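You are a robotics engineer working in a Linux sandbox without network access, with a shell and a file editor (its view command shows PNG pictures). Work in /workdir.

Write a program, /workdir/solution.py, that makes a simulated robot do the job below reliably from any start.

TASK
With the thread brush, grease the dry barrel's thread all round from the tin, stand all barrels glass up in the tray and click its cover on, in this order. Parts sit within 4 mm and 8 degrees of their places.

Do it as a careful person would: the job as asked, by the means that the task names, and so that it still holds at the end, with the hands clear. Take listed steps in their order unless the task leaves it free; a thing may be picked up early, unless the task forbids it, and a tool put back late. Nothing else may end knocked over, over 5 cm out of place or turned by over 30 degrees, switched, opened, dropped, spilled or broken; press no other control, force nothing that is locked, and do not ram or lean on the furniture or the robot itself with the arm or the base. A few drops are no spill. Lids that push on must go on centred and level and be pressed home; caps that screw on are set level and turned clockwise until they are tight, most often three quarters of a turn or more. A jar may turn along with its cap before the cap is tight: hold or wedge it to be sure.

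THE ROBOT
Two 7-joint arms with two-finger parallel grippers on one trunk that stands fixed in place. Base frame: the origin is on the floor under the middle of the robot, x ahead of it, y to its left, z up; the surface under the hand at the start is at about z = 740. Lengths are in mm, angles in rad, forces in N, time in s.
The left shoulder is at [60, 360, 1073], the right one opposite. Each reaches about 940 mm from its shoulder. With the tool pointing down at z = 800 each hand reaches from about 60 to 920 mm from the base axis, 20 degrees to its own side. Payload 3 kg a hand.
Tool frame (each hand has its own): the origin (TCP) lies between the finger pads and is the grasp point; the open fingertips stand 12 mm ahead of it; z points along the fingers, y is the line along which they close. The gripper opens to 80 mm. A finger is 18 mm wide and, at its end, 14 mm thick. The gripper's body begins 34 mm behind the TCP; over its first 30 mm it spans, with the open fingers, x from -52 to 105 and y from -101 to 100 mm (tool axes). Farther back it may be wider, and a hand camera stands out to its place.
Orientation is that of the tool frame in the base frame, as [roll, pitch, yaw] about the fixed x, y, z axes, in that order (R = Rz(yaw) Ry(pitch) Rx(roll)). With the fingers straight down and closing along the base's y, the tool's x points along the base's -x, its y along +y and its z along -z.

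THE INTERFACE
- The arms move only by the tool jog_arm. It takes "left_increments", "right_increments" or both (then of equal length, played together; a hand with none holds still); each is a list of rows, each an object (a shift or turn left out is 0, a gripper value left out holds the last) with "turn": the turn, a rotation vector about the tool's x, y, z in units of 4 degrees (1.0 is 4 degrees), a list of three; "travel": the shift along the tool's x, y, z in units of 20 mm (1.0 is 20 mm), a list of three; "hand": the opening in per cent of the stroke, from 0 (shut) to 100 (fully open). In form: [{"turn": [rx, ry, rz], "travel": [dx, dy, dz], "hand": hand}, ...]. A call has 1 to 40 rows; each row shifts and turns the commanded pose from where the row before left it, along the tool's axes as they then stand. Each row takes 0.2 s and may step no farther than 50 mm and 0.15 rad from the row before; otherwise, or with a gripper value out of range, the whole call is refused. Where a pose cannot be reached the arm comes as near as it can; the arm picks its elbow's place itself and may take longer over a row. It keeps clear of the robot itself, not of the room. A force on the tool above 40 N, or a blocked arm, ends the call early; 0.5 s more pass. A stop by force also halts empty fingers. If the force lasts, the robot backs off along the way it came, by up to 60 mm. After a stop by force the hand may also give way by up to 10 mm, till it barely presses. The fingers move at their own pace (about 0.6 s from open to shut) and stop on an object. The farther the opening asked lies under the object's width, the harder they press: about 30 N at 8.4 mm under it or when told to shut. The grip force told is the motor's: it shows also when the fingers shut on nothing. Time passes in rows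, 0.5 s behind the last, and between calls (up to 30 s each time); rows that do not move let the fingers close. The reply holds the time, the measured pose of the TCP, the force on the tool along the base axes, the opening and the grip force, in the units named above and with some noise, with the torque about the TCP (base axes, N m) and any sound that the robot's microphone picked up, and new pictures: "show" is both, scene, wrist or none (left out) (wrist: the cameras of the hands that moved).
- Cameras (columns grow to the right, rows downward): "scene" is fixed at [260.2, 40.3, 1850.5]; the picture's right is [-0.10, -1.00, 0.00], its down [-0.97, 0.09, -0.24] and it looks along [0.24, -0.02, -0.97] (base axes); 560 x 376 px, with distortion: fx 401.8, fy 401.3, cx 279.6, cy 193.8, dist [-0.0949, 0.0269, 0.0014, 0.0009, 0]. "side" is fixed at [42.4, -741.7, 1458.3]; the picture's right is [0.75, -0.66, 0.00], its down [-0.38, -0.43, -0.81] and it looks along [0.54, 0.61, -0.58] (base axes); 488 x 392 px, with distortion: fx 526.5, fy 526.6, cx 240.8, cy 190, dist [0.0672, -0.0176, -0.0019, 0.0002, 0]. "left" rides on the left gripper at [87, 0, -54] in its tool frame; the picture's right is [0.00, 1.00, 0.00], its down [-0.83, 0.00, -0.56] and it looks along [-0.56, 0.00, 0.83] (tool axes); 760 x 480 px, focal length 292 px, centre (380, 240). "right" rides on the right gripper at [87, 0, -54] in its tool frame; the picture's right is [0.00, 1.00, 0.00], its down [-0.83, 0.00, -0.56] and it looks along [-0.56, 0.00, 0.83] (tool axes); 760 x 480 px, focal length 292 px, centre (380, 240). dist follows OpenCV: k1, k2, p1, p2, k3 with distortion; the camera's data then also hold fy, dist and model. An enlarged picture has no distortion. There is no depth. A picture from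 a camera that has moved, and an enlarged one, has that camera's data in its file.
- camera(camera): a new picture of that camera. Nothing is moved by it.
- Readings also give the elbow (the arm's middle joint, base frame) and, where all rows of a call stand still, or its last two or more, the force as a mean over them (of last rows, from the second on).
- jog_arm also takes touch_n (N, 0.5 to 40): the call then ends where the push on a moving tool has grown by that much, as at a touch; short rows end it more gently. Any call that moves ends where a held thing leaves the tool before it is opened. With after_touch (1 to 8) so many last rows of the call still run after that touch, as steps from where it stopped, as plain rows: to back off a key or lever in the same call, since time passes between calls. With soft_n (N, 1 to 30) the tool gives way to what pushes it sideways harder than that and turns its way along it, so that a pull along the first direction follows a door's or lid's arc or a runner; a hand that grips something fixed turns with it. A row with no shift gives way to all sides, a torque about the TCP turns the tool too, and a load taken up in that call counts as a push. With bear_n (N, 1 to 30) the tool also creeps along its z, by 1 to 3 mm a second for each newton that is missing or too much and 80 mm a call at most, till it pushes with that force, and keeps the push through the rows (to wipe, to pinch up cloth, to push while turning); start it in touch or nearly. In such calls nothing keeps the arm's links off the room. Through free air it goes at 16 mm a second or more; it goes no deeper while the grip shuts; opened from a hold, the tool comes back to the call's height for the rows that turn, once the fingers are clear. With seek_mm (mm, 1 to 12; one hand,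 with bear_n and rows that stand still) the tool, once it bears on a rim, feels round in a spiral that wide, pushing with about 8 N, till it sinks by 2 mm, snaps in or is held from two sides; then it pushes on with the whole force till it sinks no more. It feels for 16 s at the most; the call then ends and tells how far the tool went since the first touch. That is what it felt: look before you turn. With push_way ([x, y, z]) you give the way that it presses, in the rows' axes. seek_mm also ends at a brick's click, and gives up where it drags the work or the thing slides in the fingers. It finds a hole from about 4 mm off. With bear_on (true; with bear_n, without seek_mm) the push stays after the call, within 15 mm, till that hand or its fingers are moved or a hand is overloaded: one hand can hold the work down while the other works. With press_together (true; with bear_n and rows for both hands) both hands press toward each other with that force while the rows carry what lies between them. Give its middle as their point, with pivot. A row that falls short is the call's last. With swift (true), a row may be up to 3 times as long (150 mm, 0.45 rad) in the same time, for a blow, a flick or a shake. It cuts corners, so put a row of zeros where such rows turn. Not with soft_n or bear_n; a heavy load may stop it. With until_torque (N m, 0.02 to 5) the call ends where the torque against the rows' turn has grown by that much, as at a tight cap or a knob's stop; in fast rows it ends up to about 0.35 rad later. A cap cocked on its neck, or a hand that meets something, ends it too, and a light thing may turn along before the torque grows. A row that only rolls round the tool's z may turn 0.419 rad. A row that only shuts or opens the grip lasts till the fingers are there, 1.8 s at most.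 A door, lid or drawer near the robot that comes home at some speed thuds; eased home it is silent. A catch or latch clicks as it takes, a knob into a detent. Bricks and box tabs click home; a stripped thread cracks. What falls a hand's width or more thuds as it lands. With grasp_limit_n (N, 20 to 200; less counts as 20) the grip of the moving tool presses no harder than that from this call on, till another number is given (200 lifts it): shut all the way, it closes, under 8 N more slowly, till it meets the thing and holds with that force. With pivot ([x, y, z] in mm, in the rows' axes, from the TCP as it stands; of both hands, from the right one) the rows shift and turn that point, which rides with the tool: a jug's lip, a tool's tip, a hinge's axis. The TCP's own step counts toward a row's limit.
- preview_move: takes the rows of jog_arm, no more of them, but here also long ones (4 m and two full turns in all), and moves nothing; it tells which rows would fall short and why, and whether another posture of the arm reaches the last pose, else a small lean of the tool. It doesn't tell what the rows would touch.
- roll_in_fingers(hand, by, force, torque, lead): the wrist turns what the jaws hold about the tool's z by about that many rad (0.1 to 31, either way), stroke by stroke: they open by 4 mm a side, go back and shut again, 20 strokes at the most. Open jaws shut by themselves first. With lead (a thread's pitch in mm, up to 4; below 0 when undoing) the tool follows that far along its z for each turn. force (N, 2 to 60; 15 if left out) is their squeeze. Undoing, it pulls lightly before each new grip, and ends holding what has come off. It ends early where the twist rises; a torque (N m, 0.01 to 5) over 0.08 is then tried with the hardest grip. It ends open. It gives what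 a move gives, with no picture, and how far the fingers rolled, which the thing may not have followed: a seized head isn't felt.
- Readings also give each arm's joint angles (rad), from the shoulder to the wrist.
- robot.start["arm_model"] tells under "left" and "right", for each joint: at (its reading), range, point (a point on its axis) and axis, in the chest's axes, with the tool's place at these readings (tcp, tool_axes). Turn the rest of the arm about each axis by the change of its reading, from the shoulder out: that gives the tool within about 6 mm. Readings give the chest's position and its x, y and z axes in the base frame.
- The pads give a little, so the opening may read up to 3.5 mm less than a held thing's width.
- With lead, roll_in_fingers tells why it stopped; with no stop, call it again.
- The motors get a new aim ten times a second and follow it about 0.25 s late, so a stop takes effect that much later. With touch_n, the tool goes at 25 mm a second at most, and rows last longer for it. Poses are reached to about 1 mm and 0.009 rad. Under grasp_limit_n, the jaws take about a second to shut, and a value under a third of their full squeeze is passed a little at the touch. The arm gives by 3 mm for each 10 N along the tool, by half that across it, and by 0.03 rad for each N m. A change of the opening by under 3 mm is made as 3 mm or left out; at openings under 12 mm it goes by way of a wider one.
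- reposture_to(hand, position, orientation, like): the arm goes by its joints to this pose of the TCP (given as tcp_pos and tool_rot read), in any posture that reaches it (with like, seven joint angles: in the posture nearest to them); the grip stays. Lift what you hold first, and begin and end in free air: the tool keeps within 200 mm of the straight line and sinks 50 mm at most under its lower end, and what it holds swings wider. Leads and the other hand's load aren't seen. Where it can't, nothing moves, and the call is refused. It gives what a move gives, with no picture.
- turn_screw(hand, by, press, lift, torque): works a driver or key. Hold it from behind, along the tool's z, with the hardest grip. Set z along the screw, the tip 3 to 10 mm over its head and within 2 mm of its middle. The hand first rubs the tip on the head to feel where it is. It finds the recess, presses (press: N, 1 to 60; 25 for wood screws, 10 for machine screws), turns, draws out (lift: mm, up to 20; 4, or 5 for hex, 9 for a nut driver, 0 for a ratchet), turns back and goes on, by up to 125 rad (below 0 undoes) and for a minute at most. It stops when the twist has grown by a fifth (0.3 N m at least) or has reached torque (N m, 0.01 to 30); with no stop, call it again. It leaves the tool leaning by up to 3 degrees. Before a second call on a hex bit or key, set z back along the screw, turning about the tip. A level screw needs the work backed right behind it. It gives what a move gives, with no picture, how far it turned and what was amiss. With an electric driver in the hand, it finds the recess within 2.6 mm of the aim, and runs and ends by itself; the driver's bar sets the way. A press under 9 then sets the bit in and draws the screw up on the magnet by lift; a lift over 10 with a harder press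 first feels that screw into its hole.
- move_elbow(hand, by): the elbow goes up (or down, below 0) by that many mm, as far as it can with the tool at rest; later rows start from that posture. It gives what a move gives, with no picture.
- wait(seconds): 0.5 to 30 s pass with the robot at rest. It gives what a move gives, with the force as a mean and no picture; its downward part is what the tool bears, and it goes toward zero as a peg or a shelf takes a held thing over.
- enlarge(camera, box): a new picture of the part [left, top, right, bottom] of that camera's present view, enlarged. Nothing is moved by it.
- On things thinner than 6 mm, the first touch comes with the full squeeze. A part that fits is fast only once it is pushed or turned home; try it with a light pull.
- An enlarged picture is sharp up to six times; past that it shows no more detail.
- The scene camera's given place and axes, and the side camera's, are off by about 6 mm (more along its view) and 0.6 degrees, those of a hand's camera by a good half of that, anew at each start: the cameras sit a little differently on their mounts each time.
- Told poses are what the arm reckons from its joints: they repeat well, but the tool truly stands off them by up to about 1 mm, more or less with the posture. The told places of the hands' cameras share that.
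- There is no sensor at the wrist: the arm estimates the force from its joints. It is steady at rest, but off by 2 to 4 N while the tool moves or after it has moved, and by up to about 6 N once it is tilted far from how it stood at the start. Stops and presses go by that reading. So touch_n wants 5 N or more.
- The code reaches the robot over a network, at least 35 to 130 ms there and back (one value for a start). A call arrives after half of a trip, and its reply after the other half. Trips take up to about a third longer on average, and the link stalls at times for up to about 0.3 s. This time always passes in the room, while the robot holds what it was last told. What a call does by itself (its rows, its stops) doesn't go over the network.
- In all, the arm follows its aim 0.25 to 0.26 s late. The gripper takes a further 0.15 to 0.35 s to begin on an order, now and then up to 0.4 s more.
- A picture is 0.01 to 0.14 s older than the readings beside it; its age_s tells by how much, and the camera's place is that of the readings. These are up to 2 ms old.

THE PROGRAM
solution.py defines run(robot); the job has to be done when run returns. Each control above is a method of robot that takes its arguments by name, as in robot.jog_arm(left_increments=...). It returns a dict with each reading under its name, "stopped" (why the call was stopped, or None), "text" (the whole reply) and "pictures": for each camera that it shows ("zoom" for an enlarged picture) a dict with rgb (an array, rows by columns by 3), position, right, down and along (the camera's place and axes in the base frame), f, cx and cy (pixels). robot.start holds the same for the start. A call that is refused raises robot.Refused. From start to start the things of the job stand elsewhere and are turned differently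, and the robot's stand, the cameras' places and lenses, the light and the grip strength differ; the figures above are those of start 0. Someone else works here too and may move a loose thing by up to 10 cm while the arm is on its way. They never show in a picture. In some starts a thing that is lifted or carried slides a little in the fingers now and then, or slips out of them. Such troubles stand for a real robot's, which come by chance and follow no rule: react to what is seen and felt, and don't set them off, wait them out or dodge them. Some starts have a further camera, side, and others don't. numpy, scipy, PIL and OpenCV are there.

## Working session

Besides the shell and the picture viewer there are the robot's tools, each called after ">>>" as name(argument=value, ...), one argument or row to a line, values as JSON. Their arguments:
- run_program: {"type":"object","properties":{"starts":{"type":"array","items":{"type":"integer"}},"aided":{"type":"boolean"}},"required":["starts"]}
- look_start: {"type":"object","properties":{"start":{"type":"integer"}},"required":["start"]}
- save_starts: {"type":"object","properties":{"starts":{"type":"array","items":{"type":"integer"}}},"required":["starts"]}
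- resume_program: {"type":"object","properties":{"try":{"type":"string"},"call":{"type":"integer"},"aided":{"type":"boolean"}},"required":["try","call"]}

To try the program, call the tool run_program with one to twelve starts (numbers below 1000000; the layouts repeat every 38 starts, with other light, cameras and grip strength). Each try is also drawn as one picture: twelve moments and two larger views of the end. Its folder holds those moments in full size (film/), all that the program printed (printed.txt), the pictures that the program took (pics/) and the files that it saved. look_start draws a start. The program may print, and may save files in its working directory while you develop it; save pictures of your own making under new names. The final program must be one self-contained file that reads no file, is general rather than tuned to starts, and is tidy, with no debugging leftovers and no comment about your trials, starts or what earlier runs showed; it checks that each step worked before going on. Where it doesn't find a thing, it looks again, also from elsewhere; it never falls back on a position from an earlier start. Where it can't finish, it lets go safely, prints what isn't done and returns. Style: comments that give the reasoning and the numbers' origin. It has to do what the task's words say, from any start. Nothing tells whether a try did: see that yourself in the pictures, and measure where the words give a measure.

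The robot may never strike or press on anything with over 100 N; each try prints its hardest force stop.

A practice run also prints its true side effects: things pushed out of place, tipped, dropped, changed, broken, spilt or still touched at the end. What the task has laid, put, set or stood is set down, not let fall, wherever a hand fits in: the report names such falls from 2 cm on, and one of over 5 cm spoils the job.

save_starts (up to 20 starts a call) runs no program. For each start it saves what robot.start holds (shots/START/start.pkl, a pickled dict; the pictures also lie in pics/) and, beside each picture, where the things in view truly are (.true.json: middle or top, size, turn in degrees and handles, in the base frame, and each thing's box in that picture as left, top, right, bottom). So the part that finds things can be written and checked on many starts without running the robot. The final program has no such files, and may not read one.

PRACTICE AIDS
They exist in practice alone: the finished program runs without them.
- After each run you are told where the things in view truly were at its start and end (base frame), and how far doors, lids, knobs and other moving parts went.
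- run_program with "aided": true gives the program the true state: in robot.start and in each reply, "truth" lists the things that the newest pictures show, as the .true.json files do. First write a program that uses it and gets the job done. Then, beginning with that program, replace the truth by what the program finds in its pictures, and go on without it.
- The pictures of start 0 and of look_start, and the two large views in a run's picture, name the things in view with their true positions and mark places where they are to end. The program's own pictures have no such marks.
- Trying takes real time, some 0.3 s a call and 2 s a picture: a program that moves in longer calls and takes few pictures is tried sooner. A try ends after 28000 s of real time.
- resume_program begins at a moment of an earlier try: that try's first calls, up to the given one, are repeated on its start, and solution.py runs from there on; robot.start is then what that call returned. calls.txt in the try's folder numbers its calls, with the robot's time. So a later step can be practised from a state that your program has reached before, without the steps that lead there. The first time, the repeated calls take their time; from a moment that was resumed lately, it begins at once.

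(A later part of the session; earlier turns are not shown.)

```bash
cd /workdir && sed -n 260,500p src/50_find.py
```

```text
    mask = (mean(from_above(views, 'mat', MAT), 0, 0.0) > 0.6).astype(np.uint8)
    count, labels, stats, _ = cv2.connectedComponentsWithStats(mask)
    if count < 2 or stats[1:, 4].max() * CELL ** 2 < 40000:
        return None
    points = GRID[labels == 1 + stats[1:, 4].argmax()][:, :2].astype(np.float32)
    middle, size, angle = cv2.minAreaRect(points)
    return Thing(rounded(size[0] + CELL, size[1] + CELL, 0.1, 12), (*middle, BENCH), np.radians(angle))


def footprints(views, mat):
    """Where the ground is covered in every view: things stand there, rather than just hide it."""
    ground = GRID + (ground_under(mat, GRID) + 1)[..., None] * UP
    return np.nan_to_num(np.fmin.reduce([view.sample('thing', ground) for view in views]), nan=0.4)


def search(shape, kind, mat, inside, outside, yaws=np.arange(0, np.pi, 0.07)):
    """Places for a flat thing, the likeliest first: one map high within its outline, the other round it."""
    inside, outside = (image[::2, ::2].astype(np.float32) for image in (inside, outside))
    half = int(np.linalg.norm(shape[:, :2], axis=1).max() / (2 * CELL)) + 6
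    scores = []
    for yaw in yaws:
        kernel = np.zeros((2 * half + 1,) * 2, np.uint8)
        corners = placed(shape, np.zeros(3), yaw)[:, 1::-1] / (2 * CELL) + half
        cv2.fillConvexPoly(kernel, cv2.convexHull(np.round(corners).astype(np.int32)), 1)
        border = cv2.dilate(kernel, np.ones((9, 9))) - cv2.dilate(kernel, np.ones((3, 3)))
        scores.append(cv2.filter2D(inside, -1, kernel / kernel.sum(), borderType=cv2.BORDER_CONSTANT)
                      * cv2.filter2D(outside, -1, border / border.sum(), borderType=cv2.BORDER_CONSTANT))
    scores, spots = np.array(scores), GRID[::2, ::2]
    for _ in range(6):
        k, i, j = np.unravel_index(scores.argmax(), scores.shape)
        if scores[k, i, j] > 0.3:
            yield Thing(shape, spots[i, j] + UP * ground_under(mat, spots[i, j]), yaws[k], kind)
        scores[:, apart(spots, spots[i, j]) < 50] = 0


def tray_places(views, mat):
    dark, thing = (mean(from_above(views, kind, MAT + TRAY_HEIGHT), 0, 0.4) for kind in ('dark', 'thing'))
    return search(TRAY, 'thing', mat, dark, 1 - thing)


def tin_places(views, mat):
    pale = mean(from_above(views, 'pale', MAT + GREASE_LEVEL), 0, 0.4)
    return search(TIN, 'pale', mat, pale, 1 - pale, [0.0])


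def cover_places(views, mat):
    covered = ramp(footprints(views, mat), 0.1, 0.4)
    return search(COVER, 'film', mat, covered * (1 - mean(from_above(views, 'dark', MAT), 0, 0.4)), 1 - covered)


def first_confirmed(candidates, views):
    return next((thing for thing in candidates if thing.refine(views)), None)


def ground_under(mat, place):
    flat = np.asarray(place) * [1, 1, 0]
    return np.where(mat.distance(flat) < 4, MAT, BENCH)


def find_barrels(views, mat, taken, count):
    """Up to so many barrels, standing or lying, outside the cells marked as taken; the best first."""
    ground = ground_under(mat, GRID)
    filled = mean([view.sample('thing', GRID + (ground + 14)[..., None] * UP) for view in views])
    open_cells = (smoothed(filled, 10) > 0.7) & ~taken
    spots, floor = GRID[open_cells], ground[open_cells]
    coarse = np.all(spots[:, :2] % (2 * CELL) == 0, axis=1)
    places = [spots + (floor + 18)[:, None] * UP]
    axis = [np.tile(UP, (len(spots), 1))]
    for angle in np.arange(16) * np.pi / 8:
        places.append((spots + (floor + BARREL_RADIUS)[:, None] * UP)[coarse])
        axis.append(np.tile(heading(angle), (coarse.sum(), 1)))
    places, axis = np.vstack(places), np.vstack(axis)

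    # What one barrel explains in the pictures is no evidence for another.
    explained = [np.zeros(view.shape, np.uint8) for view in views]
    barrels = []
    while len(places) and len(barrels) < count:
        score = barrel_likeness(views, places, axis, explained) * (0.88 + 0.12 * axis[:, 2])
        best = score.argmax()
        if score[best] < 0.55:
            break
        barrel = Barrel(places[best], axis[best])
        if barrel.is_reversed(views):
            barrel.axis = -barrel.axis
        barrel.refine(views)
        barrels.append(barrel)
        for view, mask in zip(views, explained):
            view.paint(mask, barrel.points(), 1.5)
        keep = (score > 0.4) & (apart(places, barrel.place) > 22)
        places, axis = places[keep], axis[keep]
    return barrels


def stray_likeness(views, place, axis, floor):
    """Like barrel_likeness, on the black tray: only a greased thread and an upturned glass stand out there."""
    totals, weights = 0.0, 0.7
    for view in views:
        thread, square, front, across = side_points(view, place, axis, (-11.5, -8, -3, 0.5), (-1.2, -0.5, 0, 0.5, 1.2))
        border = [*side_points(view, place, axis, (-15.5, 4, 8))[0],
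                  *(place + h * axis + s * 14.5 * across for h in (-11, -5.5, 0) for s in (-1, 1))]
        face = [place + 18 * axis + 7.5 * d for d in (front, -front, across, -across)]
        thread, border, face = (np.where(np.array(points)[..., 2] > floor, view.sample(kind, np.array(points)), np.nan)
                                for kind, points in (('yellow', thread), ('yellow', border), ('glass', face)))
        weight = np.array([ramp(square, 0.3, 0.7) * np.mean(~np.isnan(thread), 0),
                           ramp(axis[:, 2], 0.9, 1) * np.mean(~np.isnan(face), 0)])
        totals += weight * [mean(thread, 0, 0.0) - mean(border, 0, 0.3), mean(face, 0, 0.0) / 2]
        weights += weight
    return np.sum(totals / weights, 0)


def find_stray(views, tray, filled):
    """A barrel that has fallen onto the tray, or None: it stands or lies on top, or leans in a pocket."""
    ways = np.array([heading(k * np.pi / 8) for k in range(16)])
    spots = tray.at(lattice(np.arange(-93, 94, 3), np.arange(-48, 49, 3), [TRAY_HEIGHT]))
    tries = [(spots + 18 * UP, UP)] + [(spots + BARREL_RADIUS * UP, way) for way in ways]
    tries += [(tray.at(POCKETS[~filled]) + 26.5 * UP + 7 * way, way * np.sin(tilt) + UP * np.cos(tilt))
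              for way in ways for tilt in (0.5, 0.8, 1.1, 2.1, 2.4)]
    places, axis = np.vstack([p for p, _ in tries]), np.vstack([np.tile(a, (len(p), 1)) for p, a in tries])
    best = stray_likeness(views, places, axis, spots[0, 2]).argmax()
    places = places[best] + lattice(np.arange(-3, 3.1), np.arange(-3, 3.1), [0])
    scores = stray_likeness(views, places, np.tile(axis[best], (len(places), 1)), spots[0, 2])
    print('   stray', scores.max().round(2))
    # One that leans is taken by its upper end. Which way one lies can't be told, so its thread is taken.
    grips = np.sign(axis[best, 2]) * np.array([10, 4]) if axis[best, 2] else (-5, 1)
    return Barrel(places[scores.argmax()], axis[best], grips) if scores.max() > 0.25 else None


def glass_in_pockets(views, tray):
    """For each pocket, how much of a glass shows where a seated barrel's top would be."""
    face = np.vstack([ring(3, BARREL_HEIGHT, 6), ring(7, BARREL_HEIGHT, 12)])
    seen = np.array([mean(view.sample('glass', tray.at(POCKETS)[:, None] + face), 1) for view in views])
    return np.ma.median(np.ma.masked_invalid(seen), 0).filled(0)


def calibrate(arm, views, things):
    """Find how this hand's camera sits on its mount from how things shift between its views."""
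    def outlines_of(x):
        arm.mount_error = x[:6]
        shapes = [thing.varied(change).points() for thing, change in zip(things, x[6:].reshape(-1, 3))]
        return [(view, points) for view in views if view.arm is arm for points in shapes]
    slack = np.r_[3, 3, 5, 0.4, 0.4, 0.4, np.tile([4, 4, 0.05], len(things))]
    x, confirmed = fit(outlines_of, np.r_[arm.mount_error, np.zeros(3 * len(things))], slack, reaches=(9, 6, 3, 1.5))
    arm.mount_error = x[:6]
    return confirmed


class Backdrop:
    """The leaflet and whatever else stands behind the mat. The leaflet leans back by 27 degrees."""

    def __init__(self, views, mat, others):
        behind = (GRID[..., 0] > mat.place[0]) & (mat.distance(GRID) > 0)
        for thing in others:
            behind &= thing.distance(GRID) > 15
        solid = ((footprints(views, mat) > 0.5) & behind).astype(np.uint8)
        # Whatever is no wider than a barrel does not belong to it.
        solid = np.maximum.accumulate(cv2.morphologyEx(solid, cv2.MORPH_OPEN, np.ones((7, 23))), 0)
        self.gaps = cv2.distanceTransform(1 - solid, cv2.DIST_L2, 5).clip(0, 500) * CELL - 3

    def distance(self, points):
        foot = points[..., :2] - np.maximum(points[..., 2:] - BENCH, 0) * [np.tan(0.44), 0]
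        index = np.moveaxis((foot - GRID[0, 0, :2]) / CELL, -1, 0)
        return map_coordinates(self.gaps, index, order=1, mode='nearest') * np.cos(0.44)


def brush_match(views, lines, parts):
    """0 to 1: how well the brush's colours stand out along lines, each two points with the tip last."""
    back, tip = lines[..., :1, :], lines[..., 1:, :]
    way, scores = unit(tip - back), []
    for kind, first, last in parts:
        behind, across, _ = lattice(np.arange(first - 6, last + 6, 2) + 0.5, np.arange(-7.5, 8), [0]).T
        inside = (behind > first) & (behind < last) & (np.abs(across) < 4)
        for view in views:
            flat = unit(np.cross(way, tip - view.told_place))
            seen = view.sample(kind, tip - behind[:, None] * way + across[:, None] * flat)
            scores.append(mean(seen[..., inside], -1) - mean(seen[..., ~inside], -1))
    return np.nansum(scores, 0) / np.maximum(np.sum(~np.isnan(scores), 0), len(parts))


def brush_frame(line):
    """Rows: along the brush, sideways and upward."""
    way = unit(line[1] - line[0])
    side = unit(np.cross(way, UP))
    return np.array([way, side, np.cross(side, way)])


def fit_brush(views, lines, parts, slack):
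    """The best of the lines, adjusted till it fits the pictures; None if it doesn't.

    slack is how far each of the two points may plausibly move along the brush, sideways and upward."""
    line, slack = lines[brush_match(views, lines, parts).argmax()], np.ravel(slack)
    moves = np.eye(6)[slack > 0].reshape(-1, 2, 3) @ brush_frame(line)

    def cost(x):
        return 0.03 * np.sum((x / slack[slack > 0]) ** 2) - brush_match(views, line + np.tensordot(x, moves, 1), parts)
    simplex = 2 * np.eye(len(moves) + 1, len(moves), -1)
    best = minimize(cost, simplex[0], method='Nelder-Mead', options={'initial_simplex': simplex, 'xatol': 0.1, 'fatol': 0.01})
    print('   tuft', best.x.round(1), round(-best.fun, 2))
    return line + np.tensordot(best.x, moves, 1) if -best.fun > 0.3 else None


class Brush(Rod):
    """Its axis points to the tuft. The grips keep the fingers off the posts of the rest."""

    def __init__(self, place, axis):
        super().__init__(BRUSH, place, axis, (-15, 5, -35, 25, -78, 71, -88, 80))
        self.yaw, self.ends = np.arctan2(axis[1], axis[0]), self.at([-BRUSH_HALF, BRUSH_HALF])

    @staticmethod
    def along(line):
        way = None if line is None else unit(line[1] - line[0])
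        return None if line is None else Brush(line[1] - BRUSH_HALF * way, way)

    def seen_in(self, view):
        """The brush as one view shows it, if it is still about here; heights can't be told, and stay."""
        shifts = lattice(np.arange(-9, 10, 3), np.arange(-6, 7, 3), [0]) @ brush_frame(self.ends)
        return Brush.along(fit_brush([view], self.ends + shifts[:, None], (TUFT, RED, WHITE), [[0, 30, 0], [30, 30, 0]]))


def find_brush(views):
    """The brush, level or propped up on something, or None. The search begins at the red of its handle."""
    lines = []
    for z in np.arange(BENCH + 4, MAT + 45, 6):
        red = mean(from_above(views, 'red', z), 0, 0.0)
        count, labels, stats, _ = cv2.connectedComponentsWithStats((red > 0.25).astype(np.uint8))
        for k in np.flatnonzero(stats[1:, 4] > 30) + 1:
            spots, weights = GRID[labels == k], red[labels == k]
            spread, ways = np.linalg.eigh(np.cov(spots[:, :2].T, aweights=weights))
            width, length = np.sqrt(12 * spread)
            if 35 < length < 75 and width < 20:
                middle, half = np.average(spots, 0, weights) + z * UP, (RED[1] + RED[2]) / 2
                lines += [middle + np.outer([half - 2 * BRUSH_HALF, half], unit([*(sign * ways[:, 1]), slope]))
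                          for sign in (-1, 1) for slope in np.arange(-0.4, 0.41, 0.1)]
    return Brush.along(fit_brush(views, np.array(lines), (TUFT, RED, WHITE), [[0, 30, 30], [30, 30, 30]])) if lines else None


def find_held_brush(views, line):
    """Where a held brush truly runs, as its points at the grip and at the tip; None if it is not seen."""
    shifts = lattice(np.arange(-15, 16, 5), np.arange(-6, 7, 3), np.arange(-60, 61, 2.5)) @ brush_frame(line)
    return fit_brush(views, line + shifts[:, None] * [[0], [1]], (TUFT, RED), [[0, 0, 5], [30, 30, 30]])
```

```bash
cd /workdir && cat src/60_scene.py
```

```text
# --------------------------------------------------------------------------
# What is where, and which hand takes it how
# --------------------------------------------------------------------------
# Things are carried low: at HOVER a held barrel's foot is 15 mm over the tallest thing, a seated barrel.
HOVER = MAT + 90
TIPS_OVER_FOOT = 23.0  # keeps the fingers 3 mm above the thread and 5 mm above the tray
WIDE, NARROW = 37, 32  # openings round a barrel; the narrow one fits between pockets 45 mm apart
SLIM = 17  # the opening round the brush
PAD = np.array([0.0, 0.0, 4.0])  # the middle of the finger pads
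NO_WAY = 100.0

Load = namedtuple('Load', 'thing points back_to width')
Plan = namedtuple('Plan', 'cost arm take put result')


def yaws_along(axis, half_turns):
    """The yaws that head along the axis, or with one half turn against it."""
    return np.arctan2(axis[1], axis[0]) + np.pi * np.arange(half_turns - 2, 3, 2)


class Scene:
    def __init__(self, views, arms, earlier):
        self.mat = find_mat(views)
        self.tray = self.mat and next(tray_places(views, self.mat), None)
        if self.tray is None:
            raise Trouble('the tray is not to be seen')
        for arm in arms:
            calibrate(arm, views, [self.tray])
        self.tray.refine(views)
        self.mat = find_mat(views)
        self.filled = glass_in_pockets(views, self.tray) > 0.4
        self.hide_seated(views)
        taken = (self.tray.distance(GRID) < 8) | (self.mat.distance(GRID) > 150)
        taken |= Backdrop(views, self.mat, [self.tray]).distance(GRID) < 4
        taken |= GRID[..., 0] < self.mat.points()[:, 0].min() - 35  # the bench's front edge
        self.barrels = find_barrels(views, self.mat, taken, np.sum(~self.filled))
        for arm in arms:
            calibrate(arm, views, [self.tray] + [barrel for barrel in self.barrels if barrel.upright])
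        if not self.tray.refine(views):
            raise Trouble('the tray is not to be seen')
        for barrel in self.barrels:
            barrel.refine(views)
        self.missing = np.sum(~self.filled) - len(self.barrels)
        self.stray = find_stray(views, self.tray, self.filled) if self.missing else None
        self.tin = first_confirmed(tin_places(views, self.mat), views)
        covers = list(cover_places(views, self.mat))
        self.cover = first_confirmed(covers, views) or next(iter(covers), None)
        self.brush = find_brush(views)
        # What is hidden just now stays an obstacle where it was last seen; it is looked at again before use.
        for name in ('tin', 'cover', 'brush'):
            setattr(self, name, getattr(self, name) or earlier and getattr(earlier, name))
            if getattr(self, name) is None:
                raise Trouble(f'the {name} is not to be seen')
        home = self.brush_home = earlier.brush_home if earlier else self.brush
        self.rest = [Thing(shape, (*home.at(along)[:2], MAT), home.yaw) for shape, along in REST]
        self.backdrop = Backdrop(views, self.mat, [self.tray, self.cover])
        bare = np.nan_to_num(np.fmax.reduce(from_above(views, 'mat', MAT))) > 0.7
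        self.bare = cv2.distanceTransform(bare.astype(np.uint8), cv2.DIST_L2, 5) * CELL

    def seated(self, pocket):
        return Barrel(self.tray.at(POCKETS[pocket])[0] + UP * BARREL_HEIGHT / 2, UP)

    def hide_seated(self, views):
        """Seated barrels stick out over the tray's outline and would draw its fit after them."""
        for view in views:
            for pocket in np.flatnonzero(self.filled):
                view.paint(view.hidden, self.seated(pocket).points(), 2.5)
        return views

    def brush_is_home(self):
        return np.linalg.norm(self.brush.ends - self.brush_home.ends, axis=1).max() < 12

    def things(self):
        seated = [self.seated(pocket) for pocket in np.flatnonzero(self.filled)]
        return [self.tray, self.tin, self.cover, self.brush, *self.rest, *self.barrels, *seated]

    def gaps(self, points, leave_out=()):
        """For each obstacle, its distance from each set of points. Heights are known best, so count double."""
        gaps = [self.backdrop.distance(points).min(-1)]
        heights = points[..., 2].min(0)
        low = points[:, heights < max(HOVER - 25, heights.min() + 1)]
        gaps.append(2 * np.minimum(self.mat.distance(low), low[..., 2] - BENCH).min(-1))
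        return np.array(gaps + [thing.distance(low).min(-1) for thing in self.things()
                                if thing not in leave_out and apart(points[:, 0], thing.place).min() < 260])

    def cost(self, arm, qs, opening, leave_out=()):
        """Near 0 for poses with room all round and well within reach; about 1 for 3 mm of room."""
        ease = np.minimum(arm.ease(qs), arm.ease(at_height(qs, HOVER)))
        cost = np.full(len(qs), NO_WAY)
        fair = ease > -0.6
        if fair.any():
            gaps = self.gaps(to_room(qs[fair], hand_points(opening)), leave_out)
            cost[fair] = np.exp(-3 * ease[fair]) + 4 * np.exp(-gaps.clip(0) / 2.5).sum(0) + NO_WAY * (gaps.min(0) < 1.5)
        for missed in arm.missed:
            cost += 3 * (apart(qs, missed) < 15) * (np.abs(qs[:, 3] - missed[3]) < 0.4)
        return cost + 0.5 * np.abs(qs[:, 4]) + 0.04 * np.abs(qs[:, 3] - arm.bearing(qs) + 0.5 * arm.sign)

    def route(self, arm, start, goal, load=None):
        """The way between two raised poses: straight if that is easy, else drawn in to turn."""
        def drawn_in(q, radius):
            out = q[:2] - arm.shoulder[:2]
            return pose((*(arm.shoulder[:2] + out * min(1, radius / np.linalg.norm(out))), q[2]), q[3])

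        def merit(way):
            qs = np.array(path_through([start, *way], 40, 0.2))
            points = hand_points(WIDE) if load is None else np.vstack([hand_points(WIDE), load.points])
            return min(arm.ease(qs).min(), self.backdrop.distance(to_room(qs, points)).min() / 25, 0.5)
        ways = [[goal]] + [[drawn_in(start, r), drawn_in(goal, r), goal] for r in (740, 660, 580, 500)]
        merits = [merit(way) - 0.02 * i for i, way in enumerate(ways)]
        return ways[int(np.argmax(merits))]

    def viewpoints(self, arm, thing):
        """Three poses that show all of a tray-sized thing, from sides as different as reach allows."""
        qs = np.vstack([pose_for(thing.place, [-back, 0, 190], arm.yaws(thing.place), 0) for back in (50, 100, 150)])
        cost = self.cost(arm, qs, 80) + apart(qs, thing.place) / 100
        off = qs[:, 3] - arm.bearing(thing.place)
        return [qs[np.argmin(cost + 3 * np.abs(off - side))] for side in (-1.5, 0, 1.5)]

    def spots(self, leave_out, count=8):
        """Bare places on the mat to set a barrel down, roomy ones that both hands reach first."""
        places = GRID[::5, ::5][self.bare[::5, ::5] > 24] + MAT * UP
        room = np.min([thing.distance(places) for thing in self.things() if thing is not leave_out], 0)
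        merit = np.minimum(room, 70) - apart(places, (580, 0)) / 6 - 1000 * (room < 30)
        spots = []
        while len(spots) < count and len(merit) and merit.max() > -500:
            spots.append(places[merit.argmax()])
            merit[apart(places, spots[-1]) < 45] = -1000
        return spots

    def work_place(self):
        """Where the left hand holds the barrel for brushing: out of the right hand's way to brush and tin,
        and over bare mat, where a barrel that slips does no harm."""
        nearest = np.array([540, max(60, self.brush_home.place[1] + 230, self.tin.place[1] + 250), MAT + 108])
        off = GRID - nearest
        merit = np.minimum(self.bare, 40) - apart(GRID, nearest) / 10
        merit[(np.abs(off[..., 0]) > 100) | (off[..., 1] < 0) | (off[..., 1] > 150)] = -NO_WAY
        return GRID.reshape(-1, 3)[merit.argmax()] + nearest[2] * UP

    def opening(self, rod):
        return SLIM if rod is self.brush else NARROW if rod is self.stray else WIDE

    def grips(self, arm, rod, leans):
        """For each lean and place of grip, the best pose to take a barrel or the brush, as (cost, pose)."""
        if abs(rod.axis[2]) > 0.9:
            ways = [(arm.yaws(rod.place), rod.place, TIPS_OVER_FOOT - BARREL_HEIGHT / 2, 0)]
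        else:  # the fingertips go 9.5 mm past the axis, or as far as the ground lets them
            ways = [(yaws_along(rod.axis, k), place, max(-9.5, ground_under(self.mat, place) + 1.5 - place[2]), 0.6 * rank)
                    for k in (0, 1) for rank, place in enumerate(rod.at(rod.grips))]
        for lean in leans:
            for yaws, place, tips, extra in ways:
                qs = at_height(pose_for(place, PAD, yaws, lean), place[2] + tips + tip_depth(lean))
                cost = self.cost(arm, qs, self.opening(rod), [rod])
                if cost.min() < NO_WAY:
                    yield cost.min() + extra, qs[cost.argmin()]

    def deliveries(self, arm, rod, take, results, cost=0.0):
        """Plans to leave a rod, so taken, as one of the results, given as (rod, extra cost)."""
        middle, axis = to_tool(take, rod.place), rod.axis @ axes(take)
        standing = np.arctan2(-axis[0], -axis[2])
        for result, extra in results:
            if result.upright:
                yaws, lean = arm.yaws(result.place), standing
            else:
                yaws, lean = yaws_along(result.axis, int(standing < 0)), standing - np.copysign(np.pi / 2, standing)
            if abs(lean) < 1.15:
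                qs = pose_for(result.place, middle, yaws, lean)
                there = self.cost(arm, qs, NARROW, [rod])
                if there.min() < NO_WAY:
                    yield Plan(cost + there.min() + extra, arm, take, qs[there.argmin()], result)

    def carries(self, arms, rod, results, step):
        """Such plans for both hands, leaning in steps of so many degrees."""
        return [plan for arm in arms for cost, take in self.grips(arm, rod, np.radians(np.arange(-50, 50, step)))
                for plan in self.deliveries(arm, rod, take, results, cost)]

    def stands(self, barrel):
        return [(Barrel(spot + UP * BARREL_HEIGHT / 2, UP), 3 + 0.1 * i) for i, spot in enumerate(self.spots(barrel))]

    def pockets(self, arms):
        """The empty pockets as results: far ones first, and last those that overhang the mat."""
        empty = [self.seated(pocket) for pocket in np.flatnonzero(~self.filled)]
        if self.tray.place[2] == MAT:
            empty = [b for b in empty if self.mat.distance(b.place * [1, 1, 0]) < 0] or empty
        far = np.array([min(apart(b.place, arm.shoulder) for arm in arms) for b in empty])
        return list(zip(empty, (far.max() - far) / 100))

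    def layings(self, arms, barrel):
        """Lying results from which it is easy to stand the barrel up; 1.5 mm high, for the fingertips' sake."""
        lying = [Barrel(spot + UP * (BARREL_RADIUS + 1.5), heading(angle))
                 for spot in self.spots(barrel) for angle in np.arange(8) * np.pi / 4]
        return sorted([(laid, 5 + self.standing_cost(arms, laid)) for laid in lying], key=lambda entry: entry[1])[:6]

    def stagings(self, arms, barrel):
        """Plans that make the barrel handier: stand it near the middle, or else lay it so that this can be done."""
        plans = self.carries(arms, barrel, self.stands(barrel), 5)
        if not barrel.upright and min([NO_WAY] + [plan.cost for plan in plans]) > 9:
            plans += self.carries(arms, barrel, self.layings(arms, barrel), 5)
        return plans

    def standing_cost(self, arms, barrel):
        """To stand a barrel up the hand turns by 90 degrees, so it must take it leaning toward the foot."""
        return min([NO_WAY] + [cost for arm in arms for cost, take in self.grips(arm, barrel, (0.52, -0.87))
                               if axes(take)[:, 2] @ barrel.axis < 0])

    def seatings(self, arms, barrel):
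        return self.carries(arms, barrel, self.pockets(arms), 10) if barrel.upright else []

    def cover_plans(self, arm):
        """Plans to take the cover across its ridge, as near the middle as reach allows, and set it on the tray."""
        for lean in np.radians(np.arange(-40, 40, 5)):
            for off in (0, -10, 10, -20, 20):
                yaws = self.cover.yaw + np.pi * np.arange(-2, 3)
                takes = pose_for(self.cover.at([off, 0, 0])[0], PAD, yaws, lean)
                takes = at_height(takes, self.cover.place[2] + COVER[:, 2].max() + 2 + tip_depth(lean))
                for cost, take in zip(self.cost(arm, takes, WIDE, [self.cover]), takes):
                    if cost < NO_WAY:
                        yaws = self.tray.yaw + np.pi * np.arange(-2, 3)
                        puts = pose_for(self.tray.place + COVER_HOME * UP, to_tool(take, self.cover.place), yaws, lean)
                        there = self.cost(arm, puts, WIDE, self.things())
                        if there.min() < NO_WAY:
                            yield Plan(cost + there.min() + abs(off) / 10 + abs(lean), arm, take, puts[there.argmin()], None)
```

```bash
cd /workdir && sed -n 1,290p src/70_job.py
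```

```text
# --------------------------------------------------------------------------
# The job
# --------------------------------------------------------------------------
# The brush is held 140 mm from its tip, the hand leaning 22 degrees: the wrist can then both
# point it steeply into the tin and hold it nearly level.
BRUSH_GRIP, BRUSH_LEAN = -35.0, np.radians(22)
ROLL = (0.6, -3.0)
FOOT_UNDER_HAND = TIPS_OVER_FOOT + 12
THREAD_ROWS = (9.0, 15.5)
COVER_HOVER = HOVER + 15
PATIENCE = 14


def working_grip(brush):
    return pose(brush.at(BRUSH_GRIP), brush.yaw, BRUSH_LEAN)


class Job:
    def __init__(self, robot):
        self.robot = robot
        self.left, self.right = self.arms = [Arm(robot, 'left'), Arm(robot, 'right')]
        self.scene = None
        self.greased = self.cover_is_on = self.closed = False
        self.work_place = self.foot = self.brush_line = None
        self.rows_to_brush, self.coats, self.dip_depth = list(THREAD_ROWS), 0, 2.5

    # ---- moving ----------------------------------------------------------
    def other(self, arm):
        return self.left if arm is self.right else self.right

    def travel(self, arm, goal, **options):
        """Rise clear of everything and go to a raised pose; near the other hand, go straight and don't turn."""
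        def stand_off(q):
            return moved(q, [0, arm.sign * max(0, 240 - apart(q, self.other(arm).q)), 0])
        start = at_height(arm.q, max(arm.q[2], HOVER))
        if arm.q[2] < HOVER - 30:  # in a call of its own, since the arm cuts corners
            arm.move(start, step=15, rest=0)
        way = self.scene.route(arm, stand_off(start), stand_off(goal), arm.load) if self.scene else []
        arm.move(start, stand_off(start), *way, goal, **options)

    def park(self, arm):
        if np.linalg.norm((arm.q - arm.park_pose)[:3]) > 20:
            self.travel(arm, at_height(arm.park_pose, max(HOVER + 60, arm.q[2])), rest=0)
            arm.move(arm.park_pose)
            arm.raise_elbow()

    def first_feasible(self, plans):
        """The cheapest plan that the arm itself says it can follow, the other arm drawn aside."""
        for plan in sorted(plans, key=lambda plan: plan.cost)[:25]:
            self.park(self.other(plan.arm))
            way = [at_height(plan.arm.q, max(plan.arm.q[2], HOVER))]
            for q in [plan.put] if plan.arm.load else [plan.take, plan.put]:
                way += self.scene.route(plan.arm, way[-1], at_height(q, HOVER)) + [q, at_height(q, HOVER)]
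            if plan.arm.can_follow(*way):
                return plan
        raise Trouble('no way to reach it')

    def holds(self, arm):
        return arm.load is not None and abs(arm.width() - arm.load.width) < 2.5

    def check_hold(self, arm):
        if not self.holds(arm):
            raise Trouble(f'the {arm.name} hand has lost its hold')

    def take(self, arm, thing, q, width, hover=HOVER):
        """Go down round the thing, shut the fingers and lift it; width is what they should then read."""
        if not arm.go(q, step=5, touch_n=10):
            # Touching down up to 4 mm early, as on the hole plate, still leaves a good grip.
            if not arm.reply['stopped'] or arm.measured()[2] > q[2] + 4:
                arm.missed.append(q)
                raise Trouble('the fingers did not get all the way down')
            q = at_height(q, arm.measured()[2] + 1)
            arm.move(q)
        arm.load = Load(thing, to_tool(q, thing.points()), q, width)
        arm.move(opening=0, rest=5)
        self.check_hold(arm)
        arm.move(at_height(q, hover), step=15)
        self.check_hold(arm)

    def lower(self, arm, q):
        """Lower the load by touch to 1.5 mm past its place; returns how far above that it came to rest."""
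        if arm.go(at_height(q, q[2] + 24), step=5, rest=0, touch_n=9):
            arm.go(at_height(q, q[2] - 1.5), step=3, touch_n=8)
        return arm.measured()[2] - q[2]

    def release(self, arm):
        arm.go(opening=max(arm.load.width + 9, SLIM), rest=4)
        arm.load = None
        arm.move(at_height(arm.q, HOVER), step=15, rest=0)

    def put_back(self, arm):
        if self.holds(arm):
            q = arm.load.back_to
            self.travel(arm, at_height(q, HOVER + 15))
            # At the limit of its reach the arm may fall short on the way down; a little nearer it doesn't.
            for nearer in (0, 6, 12):
                if self.lower(arm, moved(q, -nearer * heading(arm.bearing(q)))) < 3 or arm.reply['stopped']:
                    break
            if arm.load.thing is self.scene.brush:
                self.scene.brush = self.scene.brush_home
        if arm.load:
            self.release(arm)

    def let_go(self, arm):
        """The last resort: set down by touch what is still held, right where it is."""
        if self.holds(arm):
            arm.go(at_height(arm.q, BENCH + tip_depth(arm.q[4])), step=5, touch_n=8)
        if arm.load:
            self.release(arm)

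    def clear_hands(self):
        """Put back whatever is held and draw both arms aside."""
        for arm in (self.right, self.left):
            try:
                self.put_back(arm)
            except Trouble:
                self.let_go(arm)
            self.park(arm)

    # ---- looking ---------------------------------------------------------
    def survey(self, shift):
        """Look at the bench from all round with both hands' cameras; shift moves the viewpoints."""
        self.left.move(pose((400 + 2 * shift, 3 * shift, 1060)), opening=80)
        views = [self.left.look()]
        mat = find_mat(views)
        if mat is None:
            raise Trouble('the mat is not to be seen')
        x, y = mat.place[:2] + [25 - abs(shift), 10 + shift]
        for arm in self.arms:
            s = arm.sign
            stops = [pose((x - 70, y + 100 * s, 990)), pose((x - 40, y + 200 * s, 990), -1.57 * s),
                     pose((x, y + 110 * s, 990), -3.1 * s)]
            for q in stops + [pose((x - 70, y - 380, 990))] * (arm is self.right):
                arm.go(q, opening=80)
                views.append(arm.look())
            arm.move(arm.park_pose)
            arm.raise_elbow()
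        old, self.scene = self.scene, Scene(views, self.arms, self.scene)
        barrels = self.scene.barrels
        if self.scene.stray:
            self.lift_off_tray()
            raise Trouble('a barrel had fallen onto the tray')
        if self.scene.missing:
            raise Trouble(f'{self.scene.missing} of the barrels not seen on the bench or in a pocket')
        if not self.greased:
            if self.scene.filled.any():
                raise Trouble('the dry barrel has fallen into the tray')
            # A partly greased barrel may look finished, so those known as finished are ruled out first.
            known = [b.place for b in old.barrels if not b.dry] if old and any(b.dry for b in old.barrels) else []
            unknown = [b for b in barrels if all(apart(b.place, place) > 8 for place in known)]
            min(unknown or barrels, key=lambda b: greasiness(views, b.place, b.axis)).dry = True

    def check_tray(self, arm, trust):
        if not self.scene.tray.is_in_place(self.scene.hide_seated([arm.look()]), trust):
            raise Trouble('the tray has been moved')

    # ---- barrels ---------------------------------------------------------
    def take_barrel(self, arm, barrel, q):
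        self.travel(arm, at_height(q, HOVER), opening=WIDE)
        seen, views = Barrel(barrel.place, barrel.axis), [arm.look()]
        if not seen.refine(views) or apart(seen.place, barrel.place) > 6:
            arm.missed.append(q)  # if it is there after all, another side will show it better
            raise Trouble('a barrel is not where it was')
        if barrel.staged and barrel.upright and seen.is_reversed(views):
            raise Trouble('a barrel has been stood on its glass')
        # One view is good to 1.1 mm and the survey to 0.8 mm; a barrel set down since is less certain.
        shift = (0.7 if barrel.staged else 0.35) * (seen.place - barrel.place)
        q = moved(q, shift)
        q[3] += np.cross(barrel.axis, seen.axis)[2]
        barrel.place, barrel.axis = barrel.place + shift, seen.axis
        arm.move(at_height(q, HOVER), rest=0)
        self.take(arm, barrel, q, 23)

    def deliver(self, plan):
        """Set the held barrel down as planned: in a pocket, or on the mat to be taken anew."""
        scene, arm, barrel, q = self.scene, plan.arm, plan.arm.load.thing, plan.put
        pocket = next((k for k in range(len(POCKETS)) if apart(scene.seated(k).place, plan.result.place) < 5), None)
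        self.travel(arm, at_height(q, HOVER))
        if pocket is not None:
            self.check_tray(arm, 0.4)
            q = moved(q, scene.seated(pocket).place - plan.result.place)
            arm.move(at_height(q, HOVER), rest=0)
        self.check_hold(arm)
        # A pocket has 1.5 mm of play. Its rim stops the foot 18 mm short or the thread 13 mm short, so it
        # may take two searches to get in. A barrel that has slid in the fingers touches down early too.
        height, before = self.lower(arm, q), np.inf
        while pocket is not None and self.holds(arm) and 7 < height < min(before - 2, 30):
            arm.seek(9, 4)
            height, before = arm.q[2] - q[2], height
            print('   lower*', height.round(1))
        self.check_hold(arm)
        if height > 11:
            raise Trouble('a barrel did not go down into its place')
        self.release(arm)
        if pocket is None:
            barrel.place, barrel.axis, barrel.staged = plan.result.place, plan.result.axis, True
        else:
            scene.filled[pocket] = True
            scene.barrels.remove(barrel)

    def lift_off_tray(self):
        """Move a barrel that has fallen onto the tray to the mat, or first a seated one that is in its way."""
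        scene, barrel = self.scene, self.scene.stray
        results = scene.stands(barrel) if barrel.upright else scene.layings(self.arms, barrel)
        plans = scene.carries(self.arms, barrel, results, 5)
        if not plans and scene.filled.any():
            pocket = min(np.flatnonzero(scene.filled), key=lambda k: apart(scene.seated(k).place, barrel.place))
            scene.barrels.append(barrel)
            scene.stray, scene.filled[pocket] = scene.seated(pocket), False
            return self.lift_off_tray()
        _, arm, take, put, _ = self.first_feasible(plans)
        self.travel(arm, at_height(take, HOVER), opening=NARROW)
        self.check_tray(arm, 0)
        self.take(arm, barrel, take, 23)
        arm.load = arm.load._replace(back_to=put)
        self.put_back(arm)

    def with_stagings(self, barrel, plans):
        """The plans, and if none is easy, also those that first move the barrel to a handier place."""
        if min([NO_WAY] + [plan.cost for plan in plans]) > 3.5 and not (barrel.staged and barrel.upright):
            return plans + self.scene.stagings(self.arms, barrel)
        return plans

    def seat_next(self):
        barrel = min(self.scene.barrels, key=lambda b: (not b.staged, not b.upright, b.place[0]))
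        plan = self.first_feasible(self.with_stagings(barrel, self.scene.seatings(self.arms, barrel)))
        self.take_barrel(plan.arm, barrel, plan.take)
        self.deliver(plan)

    # ---- greasing --------------------------------------------------------
    def take_dry_barrel(self):
        """The left hand must hold it straight from above, to roll it about its own axis."""
        barrel = next(b for b in self.scene.barrels if b.dry)
        for _ in range(4):
            grips = self.scene.grips(self.left, barrel, [0.0]) if barrel.upright else []
            plans = [Plan(cost, self.left, take, pose(self.work_place), None) for cost, take in grips]
            plan = self.first_feasible(self.with_stagings(barrel, plans))
            self.take_barrel(plan.arm, barrel, plan.take)
            if plan.result is None:
                return
            self.deliver(plan)
        raise Trouble('the dry barrel is out of reach')

    def look_at_brush(self, arm, q, opening):
        """Look at the brush from this pose, and make sure that it lies where it is thought to."""
        self.travel(arm, q, opening=opening)
        brush = self.scene.brush.seen_in(arm.look())
        if brush is None:
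            raise Trouble('the brush is not where it should be')
        return brush

    def tidy_brush(self):
        """Lay the brush back on its rest, with either hand, if it has fallen or been moved."""
        scene = self.scene
        if scene.brush_is_home():
            return
        _, arm, take, put, _ = self.first_feasible(scene.carries(self.arms, scene.brush, [(scene.brush_home, 0)], 10))
        self.look_at_brush(arm, at_height(take, HOVER), SLIM)
        self.take(arm, scene.brush, take, 7, HOVER + 15)
        arm.load = arm.load._replace(back_to=put)
        self.lay_brush_down(arm)

    def lay_brush_down(self, arm):
        self.put_back(arm)
        self.look_at_brush(arm, arm.q, 80)

    def make_room_for_brush(self):
        """Stand a barrel elsewhere if it is where the hand must go to take the brush."""
        hand = to_room(working_grip(self.scene.brush), hand_points(SLIM))
        for barrel in self.scene.barrels:
            if barrel.distance(hand).min() < 2:
                plan = self.first_feasible(self.scene.stagings(self.arms, barrel))
                self.take_barrel(plan.arm, barrel, plan.take)
                self.deliver(plan)

    def take_brush(self):
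        arm, brush = self.right, self.scene.brush
        brush = self.look_at_brush(arm, pose((*brush.place[:2], HOVER + 15), brush.yaw - np.pi / 2), SLIM)
        q = working_grip(brush)
        self.travel(arm, at_height(q, HOVER + 15))
        self.take(arm, brush, q, 7.5, HOVER + 15)
        self.note_brush_line(to_tool(q, brush.at([BRUSH_GRIP, BRUSH_HALF])))

    def note_brush_line(self, line):
        """Note how the brush lies in the hand, and with it the pose that lays it level on its rest."""
        self.brush_line, home = line, self.scene.brush_home
        q = self.brush_pose(home.ends[1], np.arcsin(home.axis[2]), home.yaw)
        q[4] = min(q[4], BRUSH_LEAN + 0.2)  # keeps the camera off the mat; the rest levels a drooping brush
```

```bash
cd /workdir && sed -n 290,540p src/70_job.py; cat src/dev_log.py
```

```text
        q[4] = min(q[4], BRUSH_LEAN + 0.2)  # keeps the camera off the mat; the rest levels a drooping brush
        self.right.load = self.right.load._replace(back_to=q)

    def brush_pose(self, tip, elevation, yaw=np.pi / 2):
        """The right hand's pose that puts the brush's tip there, pointing up by the elevation."""
        grip, end = self.brush_line
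        way = unit(end - grip)
        return pose_for(tip, end, yaw, elevation + np.arctan2(way[2], -way[0]))

    def roll_to(self, yaw, turn=0.4):
        self.left.move(pose(self.work_place, yaw), turn=turn)
        self.check_hold(self.left)

    def nearer_first(self, rolls):
        return sorted(rolls, key=lambda roll: abs(roll - self.left.q[3]))

    def measure_brush(self):
        """Show the brush to the left camera from both sides, for it pivots in the fingers under 3 N."""
        for arm in (self.left, self.right):
            arm.raise_elbow()
        self.travel(arm, self.brush_pose(self.foot + [0, -40, 10], 0.05))
        self.check_hold(arm)
        views = []
        for roll in self.nearer_first(ROLL):
            self.roll_to(roll)
            views.append(self.left.look())
        line = find_held_brush(views, to_room(arm.q, self.brush_line))
        if line is None:
            raise Trouble('the brush is not to be seen in the hand')
        self.note_brush_line(to_tool(arm.q, line))
        # Making up for more than 7 degrees would bring the right hand into the left one's sweep,
        # or its camera down among the things on the mat.
        if abs(self.brush_pose(self.foot, 0)[4] - BRUSH_LEAN) > 0.12:
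            raise Trouble('the brush has turned in the fingers')
        # Whatever error the camera has, it shifts the barrel as it does the tuft.
        self.foot = self.work_place - (FOOT_UNDER_HAND + find_slide(views, self.left.load.points)) * UP
        print('   slide', (self.work_place - self.foot)[2].round(1) - 35)
        tuft = line[1] - np.arange(3, 12)[:, None] * unit(line[1] - line[0])
        return mean([mean(view.sample('cream', tuft)) for view in views])

    def dip(self):
        arm, tin = self.right, self.scene.tin
        self.travel(arm, pose(tin.place + [-60, 10, 135], np.pi / 2))
        if not tin.refine([arm.look()]):
            raise Trouble('the tin is not where it was')
        above = self.brush_pose(tin.place + 60 * UP, -0.78)
        arm.move(above, moved(above, -35 * UP), rest=0)
        arm.go(moved(above, (GREASE_LEVEL - self.dip_depth - 60) * UP), step=3, rest=2, touch_n=10)
        arm.move(above, rest=0)

    def load_brush(self):
        """Dip till the tuft is cream: its blue is 0.6 of its green when dry, and 0.8 with grease on."""
        for _ in range(3):
            self.dip()
            cream = self.measure_brush()
            print('   cream', cream)
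            if cream > 0.68:
                return
            self.dip_depth = min(self.dip_depth + 2, 7)
        raise Trouble('the brush takes up no grease')

    def stroke(self, side, row):
        """Lay the tuft's side against the thread and roll the barrel past it, to and fro."""
        def beside(gap, past, height=row):
            return self.brush_pose(self.foot + [side * gap, past, height], 0.14)

        def force_at(gap, height):
            self.right.move(beside(gap, 5, height), step=8, rest=3)
            return -side * self.right.reply['left_wrist_force'][0]
        # The roll that pulls along the brush draws the tuft down by 2.5 mm, so it comes last and starts higher.
        start, end = ROLL[::side]
        self.roll_to(start)
        self.right.move(beside(24, -30), beside(24, 5), step=5, rest=0, touch_n=15)
        try:
            for roll, height in ((end, row), (start, row + 1.5)):
                # The tuft touches at 17 mm from the axis and gives by 0.6 N/mm. It needs about 3 N to stay
                # in touch all the way round, which the left arm reads well while it rests.
                free, gap = force_at(24, height), 13.0
                while (push := force_at(gap, height) - free) < 2.6 and gap > 9.5:
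                    gap -= min((3.2 - push) / 0.6, 2)
                print('   contact', side, round(gap, 1), round(push, 1), round(free, 1))
                if push < 1.5:
                    raise Trouble('the brush does not touch the thread')
                self.roll_to(roll, turn=0.11)
        finally:
            self.right.move(beside(24, 5), beside(24, -30), rest=0)
        self.check_hold(self.right)

    def coat_is_whole(self):
        """Turn the barrel before the right camera, which keeps clear of the left hand's sweep."""
        self.travel(self.right, pose(self.foot + [0, -150, 15], np.pi / 2, 0.52), opening=80)
        views = []
        for roll in np.linspace(*self.nearer_first((1.2, -3.7)), 5):
            self.roll_to(roll)
            views.append(self.right.look_closely(self.foot + 14 * UP, 70))
        # An even coat reads 0.85 or more, a thin patch under 0.8 and a bare one under 0.3. Light alone
        # may pull the reading down, so less is asked of each further coat.
        self.coats += 1
        print('   coat', thinnest_coat(views, self.foot))
        return thinnest_coat(views, self.foot) > max(0.88 - 0.08 * self.coats, 0.6)

    def grease(self):
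        scene = self.scene
        self.make_room_for_brush()
        self.work_place = scene.work_place()
        self.take_dry_barrel()
        self.travel(self.left, pose(self.work_place, ROLL[0]))
        self.foot = self.work_place - FOOT_UNDER_HAND * UP
        if self.rows_to_brush:
            self.take_brush()
            print('   cream', self.measure_brush())
            while self.rows_to_brush:
                for side in (-1, 1):
                    self.load_brush()
                    self.stroke(side, self.rows_to_brush[0])
                self.rows_to_brush.pop(0)
            self.lay_brush_down(self.right)
        if not self.coat_is_whole():
            self.rows_to_brush = list(THREAD_ROWS)
            raise Trouble('the thread is not greased all round')
        self.greased = True
        self.park(self.right)
        barrel = self.left.load.thing
        plans = scene.deliveries(self.left, barrel, self.left.load.back_to, scene.pockets(self.arms) + scene.stands(barrel))
        self.deliver(self.first_feasible(plans))

    # ---- the cover -------------------------------------------------------
    def look_round(self, arm, thing):
        views = []
        for q in self.scene.viewpoints(arm, thing):
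            self.travel(arm, q, opening=80)
            views.append(arm.look())
        return views

    def take_cover(self):
        """Measure tray and cover with the hand that is to join them, take the cover, and return the plan."""
        scene = self.scene
        arm = self.first_feasible(plan for arm in self.arms for plan in scene.cover_plans(arm)).arm
        views = self.look_round(arm, scene.tray)
        if glass_in_pockets(views, scene.tray).min() < 0.4:
            raise Trouble('a pocket shows no glass')
        if not scene.tray.refine(scene.hide_seated(views)):
            raise Trouble('the tray is not where it was')
        if not scene.cover.refine(self.look_round(arm, scene.cover)):
            raise Trouble('the cover is not where it was')
        plan = self.first_feasible(scene.cover_plans(arm))
        self.travel(arm, at_height(plan.take, HOVER), opening=WIDE)
        if not scene.cover.is_in_place([arm.look()]):
            raise Trouble('the cover has been moved')
        self.take(arm, scene.cover, plan.take, 21.5, COVER_HOVER)
        return plan

    def lay_cover_on(self, arm, put):
        """Lower the cover onto the tray by touch; it doesn't matter if it slips out once it is over it."""
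        try:
            self.travel(arm, at_height(put, COVER_HOVER))
            self.check_hold(arm)
            self.check_tray(arm, 0)
            arm.move(moved(put, 16 * UP), step=5, touch_n=9, rest=0)
            arm.go(moved(put, -2 * UP), step=2, touch_n=8)
            print('   touch', (arm.q - put)[2].round(1), (arm.measured() - put)[:3].round(1))
        except Trouble:
            if self.holds(arm) or apart(arm.q, put) > 15:
                raise

    def regrip_cover(self, arm, put):
        """Feel for its top with open fingers and take its ridge anew; the hand's height then tells the cover's."""
        arm.move(opening=60, rest=4)
        arm.go(at_height(arm.q, put[2] - 5), step=2, touch_n=8)
        arm.move(moved(arm.measured(), 2 * UP))
        arm.move(opening=0, rest=6)
        print('   regrip', (arm.measured() - put)[:3].round(1))
        self.check_hold(arm)

    def close_tray(self):
        _, arm, _, put, _ = self.take_cover()

        def rides_high(by):
            return not self.closed and arm.measured()[2] > put[2] + by
        self.lay_cover_on(arm, put)
        # Within 2.5 mm of its place the cover drops over the tray and rests about 1 mm short of home.
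        # If it seems higher it has either slid in the fingers or landed on the tray's top, where
        # pressing would wedge it: then feel for the place first.
        if rides_high(1.8) or not self.holds(arm):
            self.regrip_cover(arm, put)
        if rides_high(2.1):
            arm.seek(25, 6)
            print('   seek', arm.clicked(), (arm.measured() - put)[:3].round(1))
            self.closed = arm.clicked()
        if rides_high(2.8):
            arm.move(at_height(arm.q, COVER_HOVER + 10), step=10)
            raise Trouble('the cover does not go over the tray')
        # It clicks at 10 to 20 N; the second push stays under the arm's limit of 40.
        for force in (24, 37):
            if not self.closed:
                arm.go(at_height(arm.q, put[2] - 22), step=1.5, touch_n=force)
                self.closed = arm.clicked()
                print('   pressed', self.closed, (arm.measured() - put)[:3].round(1), arm.reading('wrist_force'))
        # Clicked or not, it is not lifted again now, for the tray could come with it.
        self.cover_is_on = True
        arm.go(at_height(arm.q, put[2]), step=3)
        self.release(arm)

    # ---- the whole -------------------------------------------------------
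    def work(self):
        self.tidy_brush()
        if not self.greased:
            self.grease()
        for _ in range(3 * len(POCKETS)):
            if self.scene.barrels:
                self.seat_next()
        self.close_tray()

    def seated_count(self):
        return self.scene.filled.sum() if self.scene else 0

    def progress(self):
        return self.greased + self.seated_count() - len(self.rows_to_brush)

    def undone(self):
        steps = [(self.greased, 'greasing the dry barrel'),
                 (self.seated_count() == len(POCKETS), 'standing all barrels in the tray'),
                 (self.closed, 'clicking the cover on')]
        return [step for done, step in steps if not done]


def run(robot):
    job = Job(robot)
    # Whatever goes wrong, the answer is the same: empty the hands, look at everything anew, go on.
    stuck, best = 0, job.progress()
    while stuck < PATIENCE and not job.cover_is_on:
        try:
            job.clear_hands()
            job.survey((0, 20, -20)[stuck % 3])
            job.work()
        except (Trouble, robot.Refused) as trouble:
            print('Starting over from a fresh look:', trouble)
        stuck, best = (0, job.progress()) if job.progress() > best else (stuck + 1, best)
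    try:
        job.clear_hands()
    except (Trouble, robot.Refused) as trouble:
        print('The arms could not be drawn aside:', trouble)
        for arm in job.arms:
            with suppress(Trouble, robot.Refused):
                job.let_go(arm)
    print('Not done: ' + ', '.join(job.undone()) if job.undone() else 'The job is done.')

import json,sys,traceback
_run=run
class Spy:
    def __init__(s,robot): s.r=robot; s.start=robot.start; s.Refused=robot.Refused; s.n=0; s.log=[]; s.T=list(robot.start.get('truth',[])); s.t=0
    def __getattr__(s,k):
        f=getattr(s.r,k)
        def g(**a):
            r=f(**a); s.n+=1; s.t=r.get('t',s.t)
            if k=='jog_arm':
                note=[l for l in r['text'].split('\n') if 'heard' in l or 'out of reach' in l]
                if note or r['stopped']: print('  #',s.n,stack(),r['stopped'],note)
            s.last=r
            return r
        return g
def stack(): return '>'.join(f.name for f in traceback.extract_stack() if f.name in Job.__dict__ and f.name!='work')
def looker(_look):
  def look(self,*a):
    v=_look(self,*a); s=self.robot; job=s.job
    s.log.append(dict(tag=stack(),n=s.n,hand=self.name,truth=s.last.get('truth',[]),pos=v.told_place.tolist(),q=v.q.tolist(),w=self.width(),mount=self.mount_error.tolist(),
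        qs={a.name:a.measured().tolist() for a in job.arms},loads={a.name:a.load and a.load.points.tolist() for a in job.arms},filled=job.scene and job.scene.filled.tolist()))
    json.dump(dict(log=s.log,things=[]),open('log.json','w'))
    if self.load:
        mid=to_room(v.q,self.load.points).mean(0) ; T=s.last.get('truth',[])
        T=[t for t in T if ('barrel' if isinstance(self.load.thing,Barrel) else 'brush' if self.load.width<10 else 'cover') in t['name']]
        if T:
            t=min(T,key=lambda t:np.linalg.norm(mid-t['centre'])); exp=mid+(UP*-4.33*0 if 0 else 0)
            if isinstance(self.load.thing,Barrel): P=to_room(v.q,self.load.points); exp=(P[:24].mean(0)+P[48:].mean(0))/2
            print('   held',s.n,t['name'][:9],((t['centre']-exp)@axes(v.q)).round(1),'tilt',t['tilt'])
    return v
  return look
Arm.look=looker(Arm.look); Arm.look_closely=looker(Arm.look_closely)
_init=Job.__init__
def init(self,robot): _init(self,robot); robot.job=self
Job.__init__=init
_ff=Job.first_feasible
def ff(self,plans):
    plans=sorted(plans,key=lambda p:p.cost); p=_ff(self,plans); print('plan',self.robot.n,'t',round(self.robot.t),stack().split('>')[0],[i for i,x in enumerate(plans) if x is p][0],p.arm.name,round(p.cost,1),p.take[:5].round(1).tolist(),p.put[:5].round(1).tolist()); return p
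Job.first_feasible=ff
_lower=Job.lower
def lower(self,arm,q): h=_lower(self,arm,q); print('   lower',round(h,1),arm.reading('wrist_force')); return h
Job.lower=lower
_go=Arm.go
def go(self,*a,**k):
    ok=_go(self,*a,**k); e=self.measured()-(a[-1] if a else self.q)
    with open('drift.txt','a') as f: print(self.robot.n,self.name[0],stack().split('>')[-1],e[:3].round(1),(e[3:]*1000).round(),self.reading('wrist_force'),self.width(),file=f)
    return ok
Arm.go=go
def run(robot):
    import contextlib
    with open('out.txt','w',buffering=1) as f, contextlib.redirect_stdout(f): _run(Spy(robot))
_stroke=Job.stroke
def stroke(self,side,row):
    R=self.right; txt=[]
    q=self.brush_pose(self.foot+[side*13,5,row],0.14)
    t=self.robot.r.preview_move(right_increments=R.rows(path_through([R.q,q,moved(q,[0,60,0])],10,0.14)))['text']; self.robot.n+=1
    import re
    n0=len(path_through([R.q,q],10,0.14)); m=re.search(r'row (\d+): ([^;]*)',t)
    print('   margin',(int(m[1])-n0-1)*10 if m else 60,round(self.left.q[3],1),self.left.reading('elbow').round(),R.reading('elbow').round())
    return _stroke(self,side,row)
Job.stroke=stroke
```

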